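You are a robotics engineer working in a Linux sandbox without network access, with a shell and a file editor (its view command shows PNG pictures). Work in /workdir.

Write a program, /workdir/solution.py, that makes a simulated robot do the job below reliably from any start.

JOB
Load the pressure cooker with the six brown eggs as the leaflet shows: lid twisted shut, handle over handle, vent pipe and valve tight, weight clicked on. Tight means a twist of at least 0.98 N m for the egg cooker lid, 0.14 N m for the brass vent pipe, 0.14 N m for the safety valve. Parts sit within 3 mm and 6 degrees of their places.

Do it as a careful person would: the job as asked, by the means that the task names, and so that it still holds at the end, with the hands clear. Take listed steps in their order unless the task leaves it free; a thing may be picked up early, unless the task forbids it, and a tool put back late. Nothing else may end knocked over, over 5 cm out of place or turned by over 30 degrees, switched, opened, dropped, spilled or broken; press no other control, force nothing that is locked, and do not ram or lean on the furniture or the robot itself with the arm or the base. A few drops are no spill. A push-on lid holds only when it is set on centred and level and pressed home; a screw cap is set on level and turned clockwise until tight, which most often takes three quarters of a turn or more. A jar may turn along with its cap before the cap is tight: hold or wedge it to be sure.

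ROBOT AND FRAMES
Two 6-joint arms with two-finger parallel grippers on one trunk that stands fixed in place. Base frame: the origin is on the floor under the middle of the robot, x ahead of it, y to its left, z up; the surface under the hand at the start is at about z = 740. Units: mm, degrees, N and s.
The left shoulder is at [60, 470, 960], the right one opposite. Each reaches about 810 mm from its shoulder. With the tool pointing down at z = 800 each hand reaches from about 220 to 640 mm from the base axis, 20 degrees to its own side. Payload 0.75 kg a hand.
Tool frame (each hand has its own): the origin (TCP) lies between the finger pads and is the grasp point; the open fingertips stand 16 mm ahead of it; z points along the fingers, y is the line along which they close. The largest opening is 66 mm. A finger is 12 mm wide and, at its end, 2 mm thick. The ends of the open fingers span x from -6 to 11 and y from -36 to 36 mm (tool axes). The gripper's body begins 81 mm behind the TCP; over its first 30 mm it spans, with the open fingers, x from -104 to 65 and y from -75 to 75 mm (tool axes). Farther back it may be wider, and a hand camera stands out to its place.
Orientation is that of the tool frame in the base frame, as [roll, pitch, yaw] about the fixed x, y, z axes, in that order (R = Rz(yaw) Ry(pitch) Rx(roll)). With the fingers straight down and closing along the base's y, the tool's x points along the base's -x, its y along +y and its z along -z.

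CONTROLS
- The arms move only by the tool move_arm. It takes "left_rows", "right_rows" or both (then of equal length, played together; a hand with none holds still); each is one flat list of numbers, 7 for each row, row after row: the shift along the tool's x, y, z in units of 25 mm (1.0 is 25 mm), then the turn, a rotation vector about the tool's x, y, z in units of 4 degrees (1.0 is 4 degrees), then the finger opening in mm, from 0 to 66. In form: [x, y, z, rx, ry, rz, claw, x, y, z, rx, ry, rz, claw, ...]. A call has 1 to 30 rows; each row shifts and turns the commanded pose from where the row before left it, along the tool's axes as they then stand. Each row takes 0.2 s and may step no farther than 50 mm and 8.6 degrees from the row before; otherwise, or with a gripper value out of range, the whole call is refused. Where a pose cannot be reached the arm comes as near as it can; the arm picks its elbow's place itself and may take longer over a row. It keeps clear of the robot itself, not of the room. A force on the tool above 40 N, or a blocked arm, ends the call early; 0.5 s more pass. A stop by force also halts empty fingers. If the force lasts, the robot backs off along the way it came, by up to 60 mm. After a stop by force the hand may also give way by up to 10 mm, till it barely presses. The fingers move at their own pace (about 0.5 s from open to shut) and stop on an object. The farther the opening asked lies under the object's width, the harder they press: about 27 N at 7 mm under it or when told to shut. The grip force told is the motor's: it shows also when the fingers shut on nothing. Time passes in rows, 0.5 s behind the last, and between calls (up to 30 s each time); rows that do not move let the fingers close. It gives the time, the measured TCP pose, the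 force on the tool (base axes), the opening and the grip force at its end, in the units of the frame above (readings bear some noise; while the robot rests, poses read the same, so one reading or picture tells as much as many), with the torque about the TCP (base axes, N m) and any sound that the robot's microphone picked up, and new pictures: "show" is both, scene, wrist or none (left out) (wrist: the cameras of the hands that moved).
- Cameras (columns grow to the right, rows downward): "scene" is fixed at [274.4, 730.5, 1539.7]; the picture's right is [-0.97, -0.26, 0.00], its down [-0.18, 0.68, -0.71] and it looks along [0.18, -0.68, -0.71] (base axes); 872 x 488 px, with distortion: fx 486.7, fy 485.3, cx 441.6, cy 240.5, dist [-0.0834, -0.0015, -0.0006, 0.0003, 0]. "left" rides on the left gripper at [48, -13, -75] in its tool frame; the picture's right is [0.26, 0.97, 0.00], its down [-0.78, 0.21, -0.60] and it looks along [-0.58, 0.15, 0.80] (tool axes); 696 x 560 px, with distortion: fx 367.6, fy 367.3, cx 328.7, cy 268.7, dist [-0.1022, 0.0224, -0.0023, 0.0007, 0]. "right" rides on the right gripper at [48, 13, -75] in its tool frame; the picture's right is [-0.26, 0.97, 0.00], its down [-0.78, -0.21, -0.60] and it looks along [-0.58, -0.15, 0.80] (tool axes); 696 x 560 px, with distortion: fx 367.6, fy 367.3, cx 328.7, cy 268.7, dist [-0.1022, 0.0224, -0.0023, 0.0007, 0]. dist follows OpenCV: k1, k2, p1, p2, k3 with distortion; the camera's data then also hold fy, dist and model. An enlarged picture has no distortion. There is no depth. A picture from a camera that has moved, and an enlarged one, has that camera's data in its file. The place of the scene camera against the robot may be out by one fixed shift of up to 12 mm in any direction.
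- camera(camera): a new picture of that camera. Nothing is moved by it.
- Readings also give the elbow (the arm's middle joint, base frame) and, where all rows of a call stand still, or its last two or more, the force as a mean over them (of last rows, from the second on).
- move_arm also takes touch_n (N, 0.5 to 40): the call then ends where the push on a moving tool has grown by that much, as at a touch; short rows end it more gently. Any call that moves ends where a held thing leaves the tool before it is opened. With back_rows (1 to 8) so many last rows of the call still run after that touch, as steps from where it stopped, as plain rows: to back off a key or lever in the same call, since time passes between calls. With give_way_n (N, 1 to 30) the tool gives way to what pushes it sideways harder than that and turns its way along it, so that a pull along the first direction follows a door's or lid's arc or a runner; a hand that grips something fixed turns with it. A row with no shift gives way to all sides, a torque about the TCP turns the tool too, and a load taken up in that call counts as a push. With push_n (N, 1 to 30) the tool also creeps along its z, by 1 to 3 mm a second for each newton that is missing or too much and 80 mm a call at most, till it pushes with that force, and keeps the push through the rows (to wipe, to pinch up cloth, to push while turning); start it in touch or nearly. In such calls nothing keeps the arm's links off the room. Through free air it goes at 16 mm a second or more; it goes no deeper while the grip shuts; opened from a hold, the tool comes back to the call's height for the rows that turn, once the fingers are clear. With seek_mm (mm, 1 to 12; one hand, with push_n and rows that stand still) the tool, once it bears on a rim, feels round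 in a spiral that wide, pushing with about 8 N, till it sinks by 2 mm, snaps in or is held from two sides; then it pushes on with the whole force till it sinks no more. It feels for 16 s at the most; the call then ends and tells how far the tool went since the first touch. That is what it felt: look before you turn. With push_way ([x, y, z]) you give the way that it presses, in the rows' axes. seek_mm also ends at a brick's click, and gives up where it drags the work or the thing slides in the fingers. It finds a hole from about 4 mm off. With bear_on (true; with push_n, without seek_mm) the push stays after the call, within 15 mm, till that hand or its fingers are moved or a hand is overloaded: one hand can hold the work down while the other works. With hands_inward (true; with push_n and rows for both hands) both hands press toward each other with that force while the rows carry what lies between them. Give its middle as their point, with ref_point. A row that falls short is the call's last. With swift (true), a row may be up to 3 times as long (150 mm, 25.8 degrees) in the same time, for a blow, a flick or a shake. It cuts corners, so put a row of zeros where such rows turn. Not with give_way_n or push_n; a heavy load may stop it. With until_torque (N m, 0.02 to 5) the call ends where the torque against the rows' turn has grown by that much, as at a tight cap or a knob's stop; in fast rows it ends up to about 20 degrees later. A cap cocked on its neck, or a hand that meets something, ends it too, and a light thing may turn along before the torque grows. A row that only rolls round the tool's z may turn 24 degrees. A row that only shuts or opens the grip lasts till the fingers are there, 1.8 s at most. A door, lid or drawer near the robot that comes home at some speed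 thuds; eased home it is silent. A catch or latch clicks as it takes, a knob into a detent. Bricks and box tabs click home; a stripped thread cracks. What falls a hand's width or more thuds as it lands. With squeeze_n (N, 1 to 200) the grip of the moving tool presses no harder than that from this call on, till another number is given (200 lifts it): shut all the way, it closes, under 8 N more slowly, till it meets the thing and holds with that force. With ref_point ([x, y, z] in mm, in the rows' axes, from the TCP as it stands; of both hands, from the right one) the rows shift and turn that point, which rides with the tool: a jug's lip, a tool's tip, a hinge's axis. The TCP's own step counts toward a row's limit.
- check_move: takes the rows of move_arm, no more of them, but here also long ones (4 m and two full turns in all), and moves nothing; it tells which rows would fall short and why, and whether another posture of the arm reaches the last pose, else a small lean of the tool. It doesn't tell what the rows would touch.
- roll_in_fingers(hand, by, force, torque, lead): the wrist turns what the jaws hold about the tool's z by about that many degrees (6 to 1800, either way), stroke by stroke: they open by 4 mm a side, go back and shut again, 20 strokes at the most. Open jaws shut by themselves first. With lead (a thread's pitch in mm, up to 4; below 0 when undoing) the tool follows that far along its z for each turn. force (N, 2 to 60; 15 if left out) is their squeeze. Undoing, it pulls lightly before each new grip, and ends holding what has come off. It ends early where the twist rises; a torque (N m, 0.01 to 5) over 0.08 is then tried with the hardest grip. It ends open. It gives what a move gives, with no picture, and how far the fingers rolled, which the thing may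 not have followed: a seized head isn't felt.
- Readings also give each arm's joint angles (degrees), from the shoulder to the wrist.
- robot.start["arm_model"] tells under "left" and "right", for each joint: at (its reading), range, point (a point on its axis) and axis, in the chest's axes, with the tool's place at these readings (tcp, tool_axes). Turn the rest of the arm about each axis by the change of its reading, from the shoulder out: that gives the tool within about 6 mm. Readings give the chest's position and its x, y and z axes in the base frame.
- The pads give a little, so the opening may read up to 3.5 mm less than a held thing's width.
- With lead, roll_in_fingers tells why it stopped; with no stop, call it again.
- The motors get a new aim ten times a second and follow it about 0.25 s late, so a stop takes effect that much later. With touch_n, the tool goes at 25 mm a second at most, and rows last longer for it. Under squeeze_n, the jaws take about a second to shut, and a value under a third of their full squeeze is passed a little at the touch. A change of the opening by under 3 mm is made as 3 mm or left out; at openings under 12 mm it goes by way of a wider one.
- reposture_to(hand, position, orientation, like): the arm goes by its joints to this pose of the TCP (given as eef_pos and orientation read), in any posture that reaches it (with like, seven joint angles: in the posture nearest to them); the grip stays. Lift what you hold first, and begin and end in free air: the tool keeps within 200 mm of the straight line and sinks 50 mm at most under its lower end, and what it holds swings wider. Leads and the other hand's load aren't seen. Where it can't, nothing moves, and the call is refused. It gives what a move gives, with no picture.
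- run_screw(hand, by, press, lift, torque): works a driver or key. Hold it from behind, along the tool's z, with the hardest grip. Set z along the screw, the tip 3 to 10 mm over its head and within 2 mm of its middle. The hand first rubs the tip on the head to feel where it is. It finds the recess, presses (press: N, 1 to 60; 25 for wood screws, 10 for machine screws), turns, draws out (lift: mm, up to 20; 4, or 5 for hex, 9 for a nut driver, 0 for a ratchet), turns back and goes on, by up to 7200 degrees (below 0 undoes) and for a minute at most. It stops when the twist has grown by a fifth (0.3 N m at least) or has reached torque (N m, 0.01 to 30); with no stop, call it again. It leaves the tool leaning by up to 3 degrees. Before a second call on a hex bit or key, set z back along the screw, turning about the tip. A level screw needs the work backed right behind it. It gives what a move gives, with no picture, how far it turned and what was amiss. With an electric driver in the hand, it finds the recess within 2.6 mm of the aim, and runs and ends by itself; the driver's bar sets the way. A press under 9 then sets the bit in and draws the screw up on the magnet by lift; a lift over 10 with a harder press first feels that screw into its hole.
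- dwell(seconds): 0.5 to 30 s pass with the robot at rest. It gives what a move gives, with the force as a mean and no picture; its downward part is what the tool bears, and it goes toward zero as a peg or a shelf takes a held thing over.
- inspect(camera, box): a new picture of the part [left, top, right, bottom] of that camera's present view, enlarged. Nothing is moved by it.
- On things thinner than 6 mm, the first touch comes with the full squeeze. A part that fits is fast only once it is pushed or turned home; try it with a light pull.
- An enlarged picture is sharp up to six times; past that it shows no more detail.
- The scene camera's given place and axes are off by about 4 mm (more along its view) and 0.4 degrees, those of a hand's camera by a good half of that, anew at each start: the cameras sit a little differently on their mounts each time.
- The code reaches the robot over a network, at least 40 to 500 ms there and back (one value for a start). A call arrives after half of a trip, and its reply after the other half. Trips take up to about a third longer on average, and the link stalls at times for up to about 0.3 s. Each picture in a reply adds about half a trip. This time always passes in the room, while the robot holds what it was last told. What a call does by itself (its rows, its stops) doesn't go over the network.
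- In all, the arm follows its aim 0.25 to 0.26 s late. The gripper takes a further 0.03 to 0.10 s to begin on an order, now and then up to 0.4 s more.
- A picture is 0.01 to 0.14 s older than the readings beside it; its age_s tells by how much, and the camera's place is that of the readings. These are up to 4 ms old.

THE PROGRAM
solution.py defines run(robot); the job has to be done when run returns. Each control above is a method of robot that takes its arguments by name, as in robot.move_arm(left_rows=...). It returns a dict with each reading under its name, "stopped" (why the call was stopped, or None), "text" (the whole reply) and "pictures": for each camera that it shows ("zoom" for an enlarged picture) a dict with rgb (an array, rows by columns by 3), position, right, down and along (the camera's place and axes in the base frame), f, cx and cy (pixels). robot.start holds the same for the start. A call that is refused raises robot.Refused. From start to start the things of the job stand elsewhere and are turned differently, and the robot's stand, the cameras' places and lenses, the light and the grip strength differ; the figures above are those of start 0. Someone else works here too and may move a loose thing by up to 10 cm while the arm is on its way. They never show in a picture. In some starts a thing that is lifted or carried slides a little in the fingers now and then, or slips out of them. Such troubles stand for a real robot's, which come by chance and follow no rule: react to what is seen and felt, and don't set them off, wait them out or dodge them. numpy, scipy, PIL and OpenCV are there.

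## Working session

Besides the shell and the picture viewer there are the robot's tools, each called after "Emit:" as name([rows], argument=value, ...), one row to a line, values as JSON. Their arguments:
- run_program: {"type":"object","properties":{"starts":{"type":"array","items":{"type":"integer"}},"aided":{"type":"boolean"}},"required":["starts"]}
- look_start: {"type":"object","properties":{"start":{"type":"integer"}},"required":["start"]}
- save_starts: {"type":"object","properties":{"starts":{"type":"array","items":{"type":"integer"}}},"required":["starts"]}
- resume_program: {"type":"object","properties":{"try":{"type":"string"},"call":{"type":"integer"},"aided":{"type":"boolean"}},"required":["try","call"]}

Start 0 reads:
clock: 0.0
left_eef_pos: [281.1, 69.9, 1073.9]
left_orientation: [178.9, -0.6, 179.8]
left_force: [-0.5, 0.2, -0.5]
left_moment: [0.0, 0.0, 0.0]
left_finger_gap: 66.1
left_gripper_force: 0.1
left_joint angles: [61.1, 22.0, 0.0, 57.0, 0.0, 102.4, 60.8]
left_elbow: [141.0, 324.0, 1216.1]
right_eef_pos: [303.6, -182.0, 1118.4]
right_orientation: [-179.1, -0.7, -179.7]
right_force: [-0.8, -0.2, -0.3]
right_moment: [0.01, -0.01, -0.04]
right_finger_gap: 66.1
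right_gripper_force: 0.0
right_joint angles: [49.8, 5.5, 0.0, 71.9, -0.1, 103.8, 49.5]
right_elbow: [117.0, -403.0, 1252.9]
chest position: [0.1, -0.0, 959.8]
chest axes: [[1.0, 0.0004, 0.0], [-0.0004, 1.0, 0.0], [0.0, 0.0, 1.0]]
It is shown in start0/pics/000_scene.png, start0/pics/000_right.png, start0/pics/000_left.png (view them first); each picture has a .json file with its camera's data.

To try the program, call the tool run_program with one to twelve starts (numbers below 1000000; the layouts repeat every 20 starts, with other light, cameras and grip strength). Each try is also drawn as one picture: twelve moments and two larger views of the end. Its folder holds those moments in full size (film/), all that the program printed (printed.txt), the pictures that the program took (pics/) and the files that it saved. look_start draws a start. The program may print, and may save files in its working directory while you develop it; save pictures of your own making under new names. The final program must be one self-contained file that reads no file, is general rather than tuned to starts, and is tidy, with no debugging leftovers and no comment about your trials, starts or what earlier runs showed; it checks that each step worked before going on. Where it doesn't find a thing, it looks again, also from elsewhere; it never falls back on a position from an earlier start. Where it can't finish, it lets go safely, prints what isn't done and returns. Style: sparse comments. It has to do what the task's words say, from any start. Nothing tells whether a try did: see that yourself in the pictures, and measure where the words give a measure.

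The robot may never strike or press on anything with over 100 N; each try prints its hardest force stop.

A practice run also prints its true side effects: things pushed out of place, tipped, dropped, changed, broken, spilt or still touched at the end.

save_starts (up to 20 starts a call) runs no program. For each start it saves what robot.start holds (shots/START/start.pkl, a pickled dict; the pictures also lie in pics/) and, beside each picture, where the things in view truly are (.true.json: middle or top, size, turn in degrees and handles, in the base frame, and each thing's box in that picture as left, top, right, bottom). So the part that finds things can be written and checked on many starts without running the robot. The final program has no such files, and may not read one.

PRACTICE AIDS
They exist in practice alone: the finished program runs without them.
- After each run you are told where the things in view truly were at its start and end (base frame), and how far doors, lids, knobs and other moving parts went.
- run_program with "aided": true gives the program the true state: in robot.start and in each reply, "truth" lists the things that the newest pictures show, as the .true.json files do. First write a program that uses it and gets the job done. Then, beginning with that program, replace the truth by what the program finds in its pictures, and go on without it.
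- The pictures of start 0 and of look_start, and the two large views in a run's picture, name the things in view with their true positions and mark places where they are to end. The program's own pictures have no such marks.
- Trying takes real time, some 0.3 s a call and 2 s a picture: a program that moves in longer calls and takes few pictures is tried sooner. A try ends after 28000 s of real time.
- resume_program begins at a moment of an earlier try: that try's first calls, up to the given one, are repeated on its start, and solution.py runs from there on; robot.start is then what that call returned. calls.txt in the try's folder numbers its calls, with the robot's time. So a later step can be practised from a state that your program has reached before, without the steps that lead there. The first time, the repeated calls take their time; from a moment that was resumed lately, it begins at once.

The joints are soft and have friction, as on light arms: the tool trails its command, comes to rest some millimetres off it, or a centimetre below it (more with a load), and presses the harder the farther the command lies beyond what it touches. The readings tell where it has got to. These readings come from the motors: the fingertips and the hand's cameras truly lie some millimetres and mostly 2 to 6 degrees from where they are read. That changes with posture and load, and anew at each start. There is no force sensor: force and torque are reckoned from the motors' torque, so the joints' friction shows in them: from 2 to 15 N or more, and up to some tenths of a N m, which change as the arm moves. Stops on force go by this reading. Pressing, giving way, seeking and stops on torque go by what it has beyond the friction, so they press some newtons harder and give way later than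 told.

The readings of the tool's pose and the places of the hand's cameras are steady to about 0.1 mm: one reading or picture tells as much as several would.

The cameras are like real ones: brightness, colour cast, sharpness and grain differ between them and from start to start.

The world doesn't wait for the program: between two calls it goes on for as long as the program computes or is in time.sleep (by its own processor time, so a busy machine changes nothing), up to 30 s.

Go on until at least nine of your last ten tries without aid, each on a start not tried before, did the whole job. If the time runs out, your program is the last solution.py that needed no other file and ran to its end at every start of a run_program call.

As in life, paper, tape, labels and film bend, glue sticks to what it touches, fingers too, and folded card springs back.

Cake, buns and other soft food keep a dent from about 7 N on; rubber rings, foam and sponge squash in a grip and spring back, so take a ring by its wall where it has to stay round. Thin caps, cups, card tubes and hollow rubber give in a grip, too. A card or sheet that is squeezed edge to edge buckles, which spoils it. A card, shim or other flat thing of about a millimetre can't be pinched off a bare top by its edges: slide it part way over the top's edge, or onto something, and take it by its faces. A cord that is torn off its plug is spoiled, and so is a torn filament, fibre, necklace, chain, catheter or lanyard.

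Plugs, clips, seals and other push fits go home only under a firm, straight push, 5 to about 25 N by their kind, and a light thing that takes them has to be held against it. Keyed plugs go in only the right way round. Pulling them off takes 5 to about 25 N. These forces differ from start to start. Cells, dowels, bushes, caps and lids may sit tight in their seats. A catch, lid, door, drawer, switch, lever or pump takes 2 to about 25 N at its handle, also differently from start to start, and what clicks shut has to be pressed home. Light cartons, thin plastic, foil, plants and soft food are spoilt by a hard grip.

```bash
cd /workdir; ls -laR . | head -50; cat start0/pics/*.json; nproc; free -g; python3 -c "import cv2, numpy, scipy; print(cv2.__version__, numpy.__version__, scipy.__version__)"
```

```text
.:
total 16
drwxr-xr-x  4 agent agent 4096 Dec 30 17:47 .
drwxr-xr-x 22 root  root  4096 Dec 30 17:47 ..
drwxr-xr-x  2 agent agent 4096 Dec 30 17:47 pics
drwxr-xr-x  3 agent agent 4096 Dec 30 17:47 start0

./pics:
total 8
drwxr-xr-x 2 agent agent 4096 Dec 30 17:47 .
drwxr-xr-x 4 agent agent 4096 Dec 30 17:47 ..

./start0:
total 12
drwxr-xr-x 3 agent agent 4096 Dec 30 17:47 .
drwxr-xr-x 4 agent agent 4096 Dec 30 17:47 ..
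drwxr-xr-x 2 agent agent 4096 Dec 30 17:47 pics

./start0/pics:
total 1732
drwxr-xr-x 2 agent agent   4096 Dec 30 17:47 .
drwxr-xr-x 3 agent agent   4096 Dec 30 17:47 ..
-rw-r--r-- 1 agent agent    272 Jan  1  1970 000_left.json
-rw-r--r-- 1 agent agent 567236 Jan  1  1970 000_left.png
-rw-r--r-- 1 agent agent    274 Jan  1  1970 000_right.json
-rw-r--r-- 1 agent agent 563617 Jan  1  1970 000_right.png
-rw-r--r-- 1 agent agent    277 Jan  1  1970 000_scene.json
-rw-r--r-- 1 agent agent 615143 Jan  1  1970 000_scene.png
{"position": [234.6, 56.6, 1149.4], "right": [-0.2525, 0.9674, 0.021], "down": [0.7831, 0.1915, 0.5916], "along": [0.5682, 0.1658, -0.806], "f": 367.6, "cx": 328.7, "cy": 268.7, "fy": 367.3, "dist": [-0.1022, 0.0224, -0.0023, 0.0007, 0], "model": "radial", "age_s": 0.042}{"position": [255.7, -168.5, 1193.2], "right": [0.2509, 0.9678, -0.02], "down": [0.7838, -0.191, 0.5908], "along": [0.568, -0.1639, -0.8065], "f": 367.6, "cx": 328.7, "cy": 268.7, "fy": 367.3, "dist": [-0.1022, 0.0224, -0.0023, 0.0007, 0], "model": "radial", "age_s": 0.046}{"position": [274.4, 730.5, 1539.7], "right": [-0.9665, -0.2568, 0.0], "down": [-0.1819, 0.6847, -0.7057], "along": [0.1812, -0.6821, -0.7085], "f": 486.7, "cx": 441.6, "cy": 240.5, "fy": 485.3, "dist": [-0.0834, -0.0015, -0.0006, 0.0003, 0], "model": "radial", "age_s": 0.034}2
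               total        used        free      shared  buff/cache   available
Mem:               3           0           3           0           0           3
Swap:              0           0           0
4.12.0 2.3.5 1.16.1
```

View /workdir/start0/pics/000_scene.png

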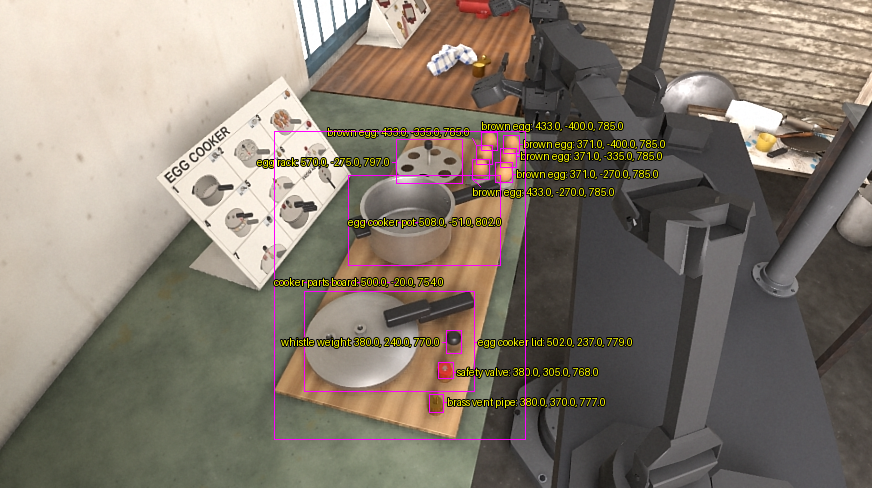

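View /workdir/start0/pics/000_right.png

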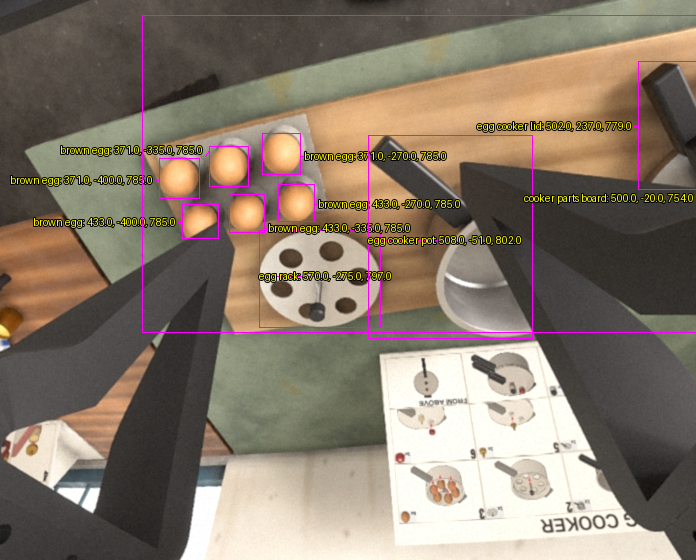

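View /workdir/start0/pics/000_left.png

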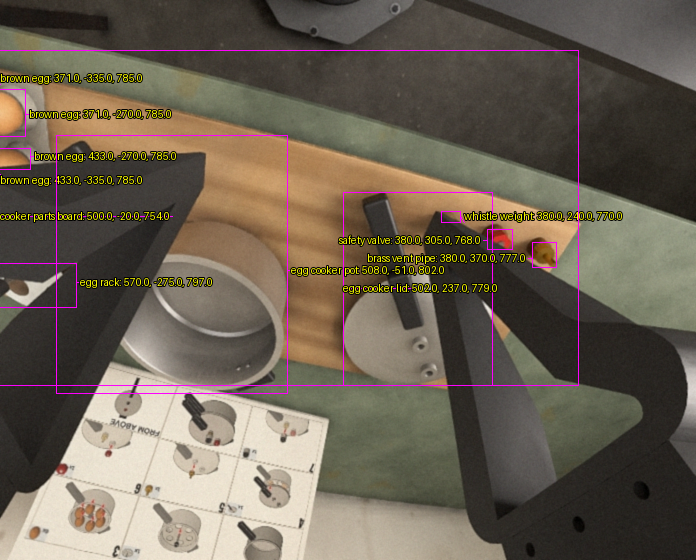

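Emit:
save_starts(starts=[0,1,2,3,4,5,6,7,8,9,10,11,12,13,14,15,16,17,18,19])

```text
shots/0: start.pkl, pics/000_scene.true.json, pics/000_right.true.json, pics/000_left.true.json
shots/1: start.pkl, pics/000_scene.true.json, pics/000_right.true.json, pics/000_left.true.json
shots/2: start.pkl, pics/000_scene.true.json, pics/000_right.true.json, pics/000_left.true.json
shots/3: start.pkl, pics/000_scene.true.json, pics/000_right.true.json, pics/000_left.true.json
shots/4: start.pkl, pics/000_scene.true.json, pics/000_right.true.json, pics/000_left.true.json
shots/5: start.pkl, pics/000_scene.true.json, pics/000_right.true.json, pics/000_left.true.json
shots/6: start.pkl, pics/000_scene.true.json, pics/000_right.true.json, pics/000_left.true.json
shots/7: start.pkl, pics/000_scene.true.json, pics/000_right.true.json, pics/000_left.true.json
shots/8: start.pkl, pics/000_scene.true.json, pics/000_right.true.json, pics/000_left.true.json
shots/9: start.pkl, pics/000_scene.true.json, pics/000_right.true.json, pics/000_left.true.json
shots/10: start.pkl, pics/000_scene.true.json, pics/000_right.true.json, pics/000_left.true.json
shots/11: start.pkl, pics/000_scene.true.json, pics/000_right.true.json, pics/000_left.true.json
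shots/12: start.pkl, pics/000_scene.true.json, pics/000_right.true.json, pics/000_left.true.json
shots/13: start.pkl, pics/000_scene.true.json, pics/000_right.true.json, pics/000_left.true.json
shots/14: start.pkl, pics/000_scene.true.json, pics/000_right.true.json, pics/000_left.true.json
shots/15: start.pkl, pics/000_scene.true.json, pics/000_right.true.json, pics/000_left.true.json
shots/16: start.pkl, pics/000_scene.true.json, pics/000_right.true.json, pics/000_left.true.json
shots/17: start.pkl, pics/000_scene.true.json, pics/000_right.true.json, pics/000_left.true.json
shots/18: start.pkl, pics/000_scene.true.json, pics/000_right.true.json, pics/000_left.true.json
shots/19: start.pkl, pics/000_scene.true.json, pics/000_right.true.json, pics/000_left.true.json
```

Emit:
look_start(start=1)

```text
clock: 0.0
left_eef_pos: [278.9, 76.7, 1049.0]
left_orientation: [178.9, -0.6, 179.8]
left_force: [0.1, 0.1, -0.1]
left_moment: [0.05, 0.04, -0.02]
left_finger_gap: 66.0
left_gripper_force: 0.0
left_joint angles: [60.9, 19.3, 0.0, 65.8, 0.0, 96.1, 60.7]
left_elbow: [135.9, 334.0, 1223.2]
right_eef_pos: [303.1, -182.3, 1121.8]
right_orientation: [-179.1, -0.7, -179.8]
right_force: [0.4, -0.3, 0.4]
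right_moment: [0.0, -0.03, -0.01]
right_finger_gap: 66.0
right_gripper_force: 0.1
right_joint angles: [49.8, 5.6, 0.0, 71.2, 0.0, 104.4, 49.5]
right_elbow: [116.7, -401.9, 1253.1]
chest position: [-0.1, -0.0, 960.0]
chest axes: [[1.0, 0.0, 0.0], [0.0, 1.0, 0.0], [0.0, 0.0, 1.0]]
pictures: runs/002_start1/pics/000_scene.png, runs/002_start1/pics/000_right.png, runs/002_start1/pics/000_left.png
```

```bash
cd /workdir; ls -R shots/0; for c in scene left right; do cat shots/0/pics/000_$c.true.json; echo; done; python3 -c "
import pickle
s=pickle.load(open('shots/0/start.pkl','rb'))
for k,v in s.items():
    if k!='pictures': print(k, repr(v))
for k,v in s['pictures'].items(): print(k,{a:(b if a!='rgb' else b.shape) for a,b in v.items()})
"
```

```text
shots/0:
pics
start.pkl

shots/0/pics:
000_left.json
000_left.png
000_left.true.json
000_right.json
000_right.png
000_right.true.json
000_scene.json
000_scene.png
000_scene.true.json
{"time_s": 0.0, "things": [{"name": "egg rack", "centre": [570.0, -275.0, 797.0], "size": [176.0, 176.0, 90.0], "yaw": -90.0, "tilt": 0, "foot_top_z": [752.0, 842.0], "box": [396, 139, 462, 183]}, {"name": "brown egg", "centre": [433.0, -270.0, 785.0], "size": [43.0, 43.0, 56.0], "yaw": -90.0, "tilt": 0, "foot_top_z": [757.0, 813.0], "box": [472, 159, 489, 179]}, {"name": "brown egg", "centre": [433.0, -335.0, 785.0], "size": [43.0, 43.0, 56.0], "yaw": -90.0, "tilt": 0, "foot_top_z": [757.0, 813.0], "box": [476, 145, 492, 164]}, {"name": "brown egg", "centre": [433.0, -400.0, 785.0], "size": [43.0, 43.0, 56.0], "yaw": -90.0, "tilt": 0, "foot_top_z": [757.0, 813.0], "box": [481, 132, 497, 150]}, {"name": "brown egg", "centre": [371.0, -270.0, 785.0], "size": [43.0, 43.0, 56.0], "yaw": -90.0, "tilt": 0, "foot_top_z": [757.0, 813.0], "box": [495, 162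, 512, 182]}, {"name": "brown egg", "centre": [371.0, -335.0, 785.0], "size": [43.0, 43.0, 56.0], "yaw": -90.0, "tilt": 0, "foot_top_z": [757.0, 813.0], "box": [500, 148, 516, 167]}, {"name": "brown egg", "centre": [371.0, -400.0, 785.0], "size": [43.0, 43.0, 56.0], "yaw": -90.0, "tilt": 0, "foot_top_z": [757.0, 813.0], "box": [503, 135, 519, 153]}, {"name": "egg cooker lid", "centre": [502.0, 237.0, 779.0], "size": [216.0, 333.0, 54.0], "yaw": -55.0, "tilt": 0, "foot_top_z": [752.0, 806.0], "box": [304, 291, 474, 391]}, {"name": "brass vent pipe", "centre": [380.0, 370.0, 777.0], "size": [24.0, 24.0, 42.0], "yaw": -90.0, "tilt": 0, "foot_top_z": [756.0, 798.0], "box": [429, 394, 443, 412]}, {"name": "safety valve", "centre": [380.0, 305.0, 768.0], "size": [27.0, 23.0, 24.0], "yaw": -90.0, "tilt": 0, "foot_top_z": [756.0, 780.0], "box": [438, 362, 453, 378]}, {"name": "whistle weight", "centre": [380.0, 240.0, 770.0], "size": [28.0, 28.0, 36.0], "yaw": -90.0, "tilt": 0, "foot_top_z": [752.0, 788.0], "box": [446, 330, 461, 353]}, {"name": "egg cooker pot", "centre": [508.0, -51.0, 802.0], "size": [204.0, 353.0, 100.0], "yaw": -50.0, "tilt": 0, "foot_top_z": [752.0, 852.0], "box": [348, 175, 500, 265]}, {"name": "cooker parts board", "centre": [500.0, -20.0, 754.0], "size": [860.0, 330.0, 28.0], "yaw": -90.0, "tilt": 0, "foot_top_z": [740.0, 768.0], "box": [274, 131, 525, 439]}]}
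{"time_s": 0.0, "things": [{"name": "egg rack", "centre": [570.0, -275.0, 797.0], "size": [176.0, 176.0, 90.0], "yaw": -90.0, "tilt": 0, "foot_top_z": [752.0, 842.0], "box": [-17, 263, 76, 307]}, {"name": "brown egg", "centre": [433.0, -270.0, 785.0], "size": [43.0, 43.0, 56.0], "yaw": -90.0, "tilt": 0, "foot_top_z": [757.0, 813.0], "box": [-20, 148, 30, 169]}, {"name": "brown egg", "centre": [433.0, -335.0, 785.0], "size": [43.0, 43.0, 56.0], "yaw": -90.0, "tilt": 0, "foot_top_z": [757.0, 813.0], "box": [-47, 136, -20, 171]}, {"name": "brown egg", "centre": [433.0, -400.0, 785.0], "size": [43.0, 43.0, 56.0], "yaw": -90.0, "tilt": 0, "foot_top_z": [757.0, 813.0]}, {"name": "brown egg", "centre": [371.0, -270.0, 785.0], "size": [43.0, 43.0, 56.0], "yaw": -90.0, "tilt": 0, "foot_top_z": [757.0, 813.0], "box": [-35, 89, 25, 136]}, {"name": "brown egg", "centre": [371.0, -335.0, 785.0], "size": [43.0, 43.0, 56.0], "yaw": -90.0, "tilt": 0, "foot_top_z": [757.0, 813.0], "box": [-45, 86, -33, 118]}, {"name": "brown egg", "centre": [371.0, -400.0, 785.0], "size": [43.0, 43.0, 56.0], "yaw": -90.0, "tilt": 0, "foot_top_z": [757.0, 813.0]}, {"name": "egg cooker lid", "centre": [502.0, 237.0, 779.0], "size": [216.0, 333.0, 54.0], "yaw": -55.0, "tilt": 0, "foot_top_z": [752.0, 806.0], "box": [343, 192, 492, 385]}, {"name": "brass vent pipe", "centre": [380.0, 370.0, 777.0], "size": [24.0, 24.0, 42.0], "yaw": -90.0, "tilt": 0, "foot_top_z": [756.0, 798.0], "box": [532, 242, 556, 267]}, {"name": "safety valve", "centre": [380.0, 305.0, 768.0], "size": [27.0, 23.0, 24.0], "yaw": -90.0, "tilt": 0, "foot_top_z": [756.0, 780.0], "box": [487, 229, 512, 249]}, {"name": "whistle weight", "centre": [380.0, 240.0, 770.0], "size": [28.0, 28.0, 36.0], "yaw": -90.0, "tilt": 0, "foot_top_z": [752.0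, 788.0], "box": [441, 211, 460, 222]}, {"name": "egg cooker pot", "centre": [508.0, -51.0, 802.0], "size": [204.0, 353.0, 100.0], "yaw": -50.0, "tilt": 0, "foot_top_z": [752.0, 852.0], "box": [56, 135, 287, 393]}, {"name": "cooker parts board", "centre": [500.0, -20.0, 754.0], "size": [860.0, 330.0, 28.0], "yaw": -90.0, "tilt": 0, "foot_top_z": [740.0, 768.0], "box": [-45, 50, 578, 385]}]}
{"time_s": 0.0, "things": [{"name": "egg rack", "centre": [570.0, -275.0, 797.0], "size": [176.0, 176.0, 90.0], "yaw": -90.0, "tilt": 0, "foot_top_z": [752.0, 842.0], "box": [259, 230, 380, 327]}, {"name": "brown egg", "centre": [433.0, -270.0, 785.0], "size": [43.0, 43.0, 56.0], "yaw": -90.0, "tilt": 0, "foot_top_z": [757.0, 813.0], "box": [278, 184, 314, 221]}, {"name": "brown egg", "centre": [433.0, -335.0, 785.0], "size": [43.0, 43.0, 56.0], "yaw": -90.0, "tilt": 0, "foot_top_z": [757.0, 813.0], "box": [229, 194, 264, 232]}, {"name": "brown egg", "centre": [433.0, -400.0, 785.0], "size": [43.0, 43.0, 56.0], "yaw": -90.0, "tilt": 0, "foot_top_z": [757.0, 813.0], "box": [182, 204, 218, 238]}, {"name": "brown egg", "centre": [371.0, -270.0, 785.0], "size": [43.0, 43.0, 56.0], "yaw": -90.0, "tilt": 0, "foot_top_z": [757.0, 813.0], "box": [262, 133, 300, 174]}, {"name": "brown egg", "centre": [371.0, -335.0, 785.0], "size": [43.0, 43.0, 56.0], "yaw": -90.0, "tilt": 0, "foot_top_z": [757.0, 813.0], "box": [209, 146, 248, 186]}, {"name": "brown egg", "centre": [371.0, -400.0, 785.0], "size": [43.0, 43.0, 56.0], "yaw": -90.0, "tilt": 0, "foot_top_z": [757.0, 813.0], "box": [159, 158, 199, 198]}, {"name": "egg cooker lid", "centre": [502.0, 237.0, 779.0], "size": [216.0, 333.0, 54.0], "yaw": -55.0, "tilt": 0, "foot_top_z": [752.0, 806.0], "box": [638, 61, 707, 189]}, {"name": "brass vent pipe",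 "centre": [380.0, 370.0, 777.0], "size": [24.0, 24.0, 42.0], "yaw": -90.0, "tilt": 0, "foot_top_z": [756.0, 798.0]}, {"name": "safety valve", "centre": [380.0, 305.0, 768.0], "size": [27.0, 23.0, 24.0], "yaw": -90.0, "tilt": 0, "foot_top_z": [756.0, 780.0]}, {"name": "whistle weight", "centre": [380.0, 240.0, 770.0], "size": [28.0, 28.0, 36.0], "yaw": -90.0, "tilt": 0, "foot_top_z": [752.0, 788.0]}, {"name": "egg cooker pot", "centre": [508.0, -51.0, 802.0], "size": [204.0, 353.0, 100.0], "yaw": -50.0, "tilt": 0, "foot_top_z": [752.0, 852.0], "box": [368, 135, 532, 338]}, {"name": "cooker parts board", "centre": [500.0, -20.0, 754.0], "size": [860.0, 330.0, 28.0], "yaw": -90.0, "tilt": 0, "foot_top_z": [740.0, 768.0], "box": [142, 15, 706, 332]}]}
stopped None
text 'clock: 0.0\nleft_eef_pos: [281.1, 69.9, 1073.9]\nleft_orientation: [178.9, -0.6, 179.8]\nleft_force: [-0.5, 0.2, -0.5]\nleft_moment: [0.0, 0.0, 0.0]\nleft_finger_gap: 66.1\nleft_gripper_force: 0.1\nleft_joint angles: [61.1, 22.0, 0.0, 57.0, 0.0, 102.4, 60.8]\nleft_elbow: [141.0, 324.0, 1216.1]\nright_eef_pos: [303.6, -182.0, 1118.4]\nright_orientation: [-179.1, -0.7, -179.7]\nright_force: [-0.8, -0.2, -0.3]\nright_moment: [0.01, -0.01, -0.04]\nright_finger_gap: 66.1\nright_gripper_force: 0.0\nright_joint angles: [49.8, 5.5, 0.0, 71.9, -0.1, 103.8, 49.5]\nright_elbow: [117.0, -403.0, 1252.9]\nchest position: [0.1, -0.0, 959.8]\nchest axes: [[1.0, 0.0004, 0.0], [-0.0004, 1.0, 0.0], [0.0, 0.0, 1.0]]'
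clock 0.0
left_eef_pos [281.1, 69.9, 1073.9]
left_orientation [178.9, -0.6, 179.8]
left_force [-0.5, 0.2, -0.5]
left_moment [0.0, 0.0, 0.0]
left_finger_gap 66.1
left_gripper_force 0.1
left_joint angles [61.1, 22.0, 0.0, 57.0, 0.0, 102.4, 60.8]
left_elbow [141.0, 324.0, 1216.1]
right_eef_pos [303.6, -182.0, 1118.4]
right_orientation [-179.1, -0.7, -179.7]
right_force [-0.8, -0.2, -0.3]
right_moment [0.01, -0.01, -0.04]
right_finger_gap 66.1
right_gripper_force 0.0
right_joint angles [49.8, 5.5, 0.0, 71.9, -0.1, 103.8, 49.5]
right_elbow [117.0, -403.0, 1252.9]
chest position [0.1, -0.0, 959.8]
chest axes [[1.0, 0.0004, 0.0], [-0.0004, 1.0, 0.0], [0.0, 0.0, 1.0]]
arm_model {'left': {'at': [61.08, 21.95, 0.0, 56.97, 0.05, 102.39, 60.81], 'range': [[-175.0, 175.0], [-104.0, 70.0], [0.0, 0.0], [2.0, 178.0], [-175.0, 175.0], [-105.0, 126.0], [-175.0, 175.0]], 'point': [[60.0, 470.0, -48.1], [60.0, 470.0, 0.0], [60.0, 470.0, 0.0], [140.9, 323.5, 256.0], [235.9, 151.7, 294.4], [283.3, 65.8, 313.6], [282.1, 67.9, 208.9]], 'axis': [[0.0, 0.0, -1.0], [0.8753, 0.4836, 0.0], [0.0, 0.0, 0.0], [0.8753, 0.4836, 0.0], [-0.4746, 0.859, -0.1921], [0.8754, 0.4835, -0.0008], [0.0118, -0.0197, 0.9997]], 'slides': [False, False, False, False, False, False, False], 'tcp': [281.0, 69.7, 113.9], 'tool_axes': [[-0.9999, 0.004, 0.0111], [0.0042, 0.9998, 0.0197], [-0.011, 0.0197, -0.9997]]}, 'right': {'at': [49.83, 5.54, 0.0, 71.9, -0.05, 103.76, 49.5], 'range': [[-175.0, 175.0], [-104.0, 70.0], [0.0, 0.0], [2.0, 178.0], [-175.0, 175.0], [-105.0, 126.0], [-175.0, 175.0]], 'point': [[60.0, -470.0, -48.0], [60.0, -470.0, 0.0], [60.0, -470.0, 0.0], [116.9, -402.6, 292.9], [242.8, -253.4, 336.4], [305.8, -178.9, 358.1], [304.5, -180.6, 253.4]], 'axis': [[0.0, 0.0, 1.0], [-0.7641, 0.6451, 0.0], [0.0, 0.0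, 0.0], [-0.7641, 0.6451, 0.0], [0.6296, 0.7458, 0.2176], [-0.764, 0.6452, -0.0009], [-0.0127, -0.0165, -0.9998]], 'slides': [False, False, False, False, False, False, False], 'tcp': [303.3, -182.1, 158.4], 'tool_axes': [[-0.9999, -0.0046, 0.012], [-0.0048, 0.9999, -0.0164], [-0.0119, -0.0165, -0.9998]]}}
scene {'position': array([ 274.4,  730.5, 1539.7]), 'right': array([-0.9665, -0.2568,  0.    ]), 'down': array([-0.1819,  0.6847, -0.7057]), 'along': array([ 0.1812, -0.6821, -0.7085]), 'f': 486.7, 'cx': 441.6, 'cy': 240.5, 'fy': 485.3, 'dist': array([-0.0834, -0.0015, -0.0006,  0.0003,  0.    ]), 'model': 'radial', 'age_s': 0.034, 'rgb': (488, 872, 3)}
right {'position': array([ 255.7, -168.5, 1193.2]), 'right': array([ 0.2509,  0.9678, -0.02  ]), 'down': array([ 0.7838, -0.191 ,  0.5908]), 'along': array([ 0.568 , -0.1639, -0.8065]), 'f': 367.6, 'cx': 328.7, 'cy': 268.7, 'fy': 367.3, 'dist': array([-0.1022,  0.0224, -0.0023,  0.0007,  0.    ]), 'model': 'radial', 'age_s': 0.046, 'rgb': (560, 696, 3)}
left {'position': array([ 234.6,   56.6, 1149.4]), 'right': array([-0.2525,  0.9674,  0.021 ]), 'down': array([0.7831, 0.1915, 0.5916]), 'along': array([ 0.5682,  0.1658, -0.806 ]), 'f': 367.6, 'cx': 328.7, 'cy': 268.7, 'fy': 367.3, 'dist': array([-0.1022,  0.0224, -0.0023,  0.0007,  0.    ]), 'model': 'radial', 'age_s': 0.042, 'rgb': (560, 696, 3)}
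```

```bash
cd /workdir; python3 -c "
import cv2,numpy as np
ims=[cv2.imread(f'shots/{i}/pics/000_scene.png') for i in range(20)]
print([i.shape for i in ims])
for k in range(2):
    rows=[]
    sub=[cv2.resize(i,(654,366),interpolation=cv2.INTER_AREA) for i in ims[k*10:k*10+10]]
    sub+= [sub[0]*0]*2
    for r in range(4): rows.append(np.hstack(sub[r*3:r*3+3]))
    cv2.imwrite(f'pics/ov{k}.png',np.vstack(rows))
"
```

```text
[(488, 872, 3), (488, 872, 3), (488, 872, 3), (488, 872, 3), (488, 872, 3), (488, 872, 3), (488, 872, 3), (488, 872, 3), (488, 872, 3), (488, 872, 3), (488, 872, 3), (488, 872, 3), (488, 872, 3), (488, 872, 3), (488, 872, 3), (488, 872, 3), (488, 872, 3), (488, 872, 3), (488, 872, 3), (488, 872, 3)]
```

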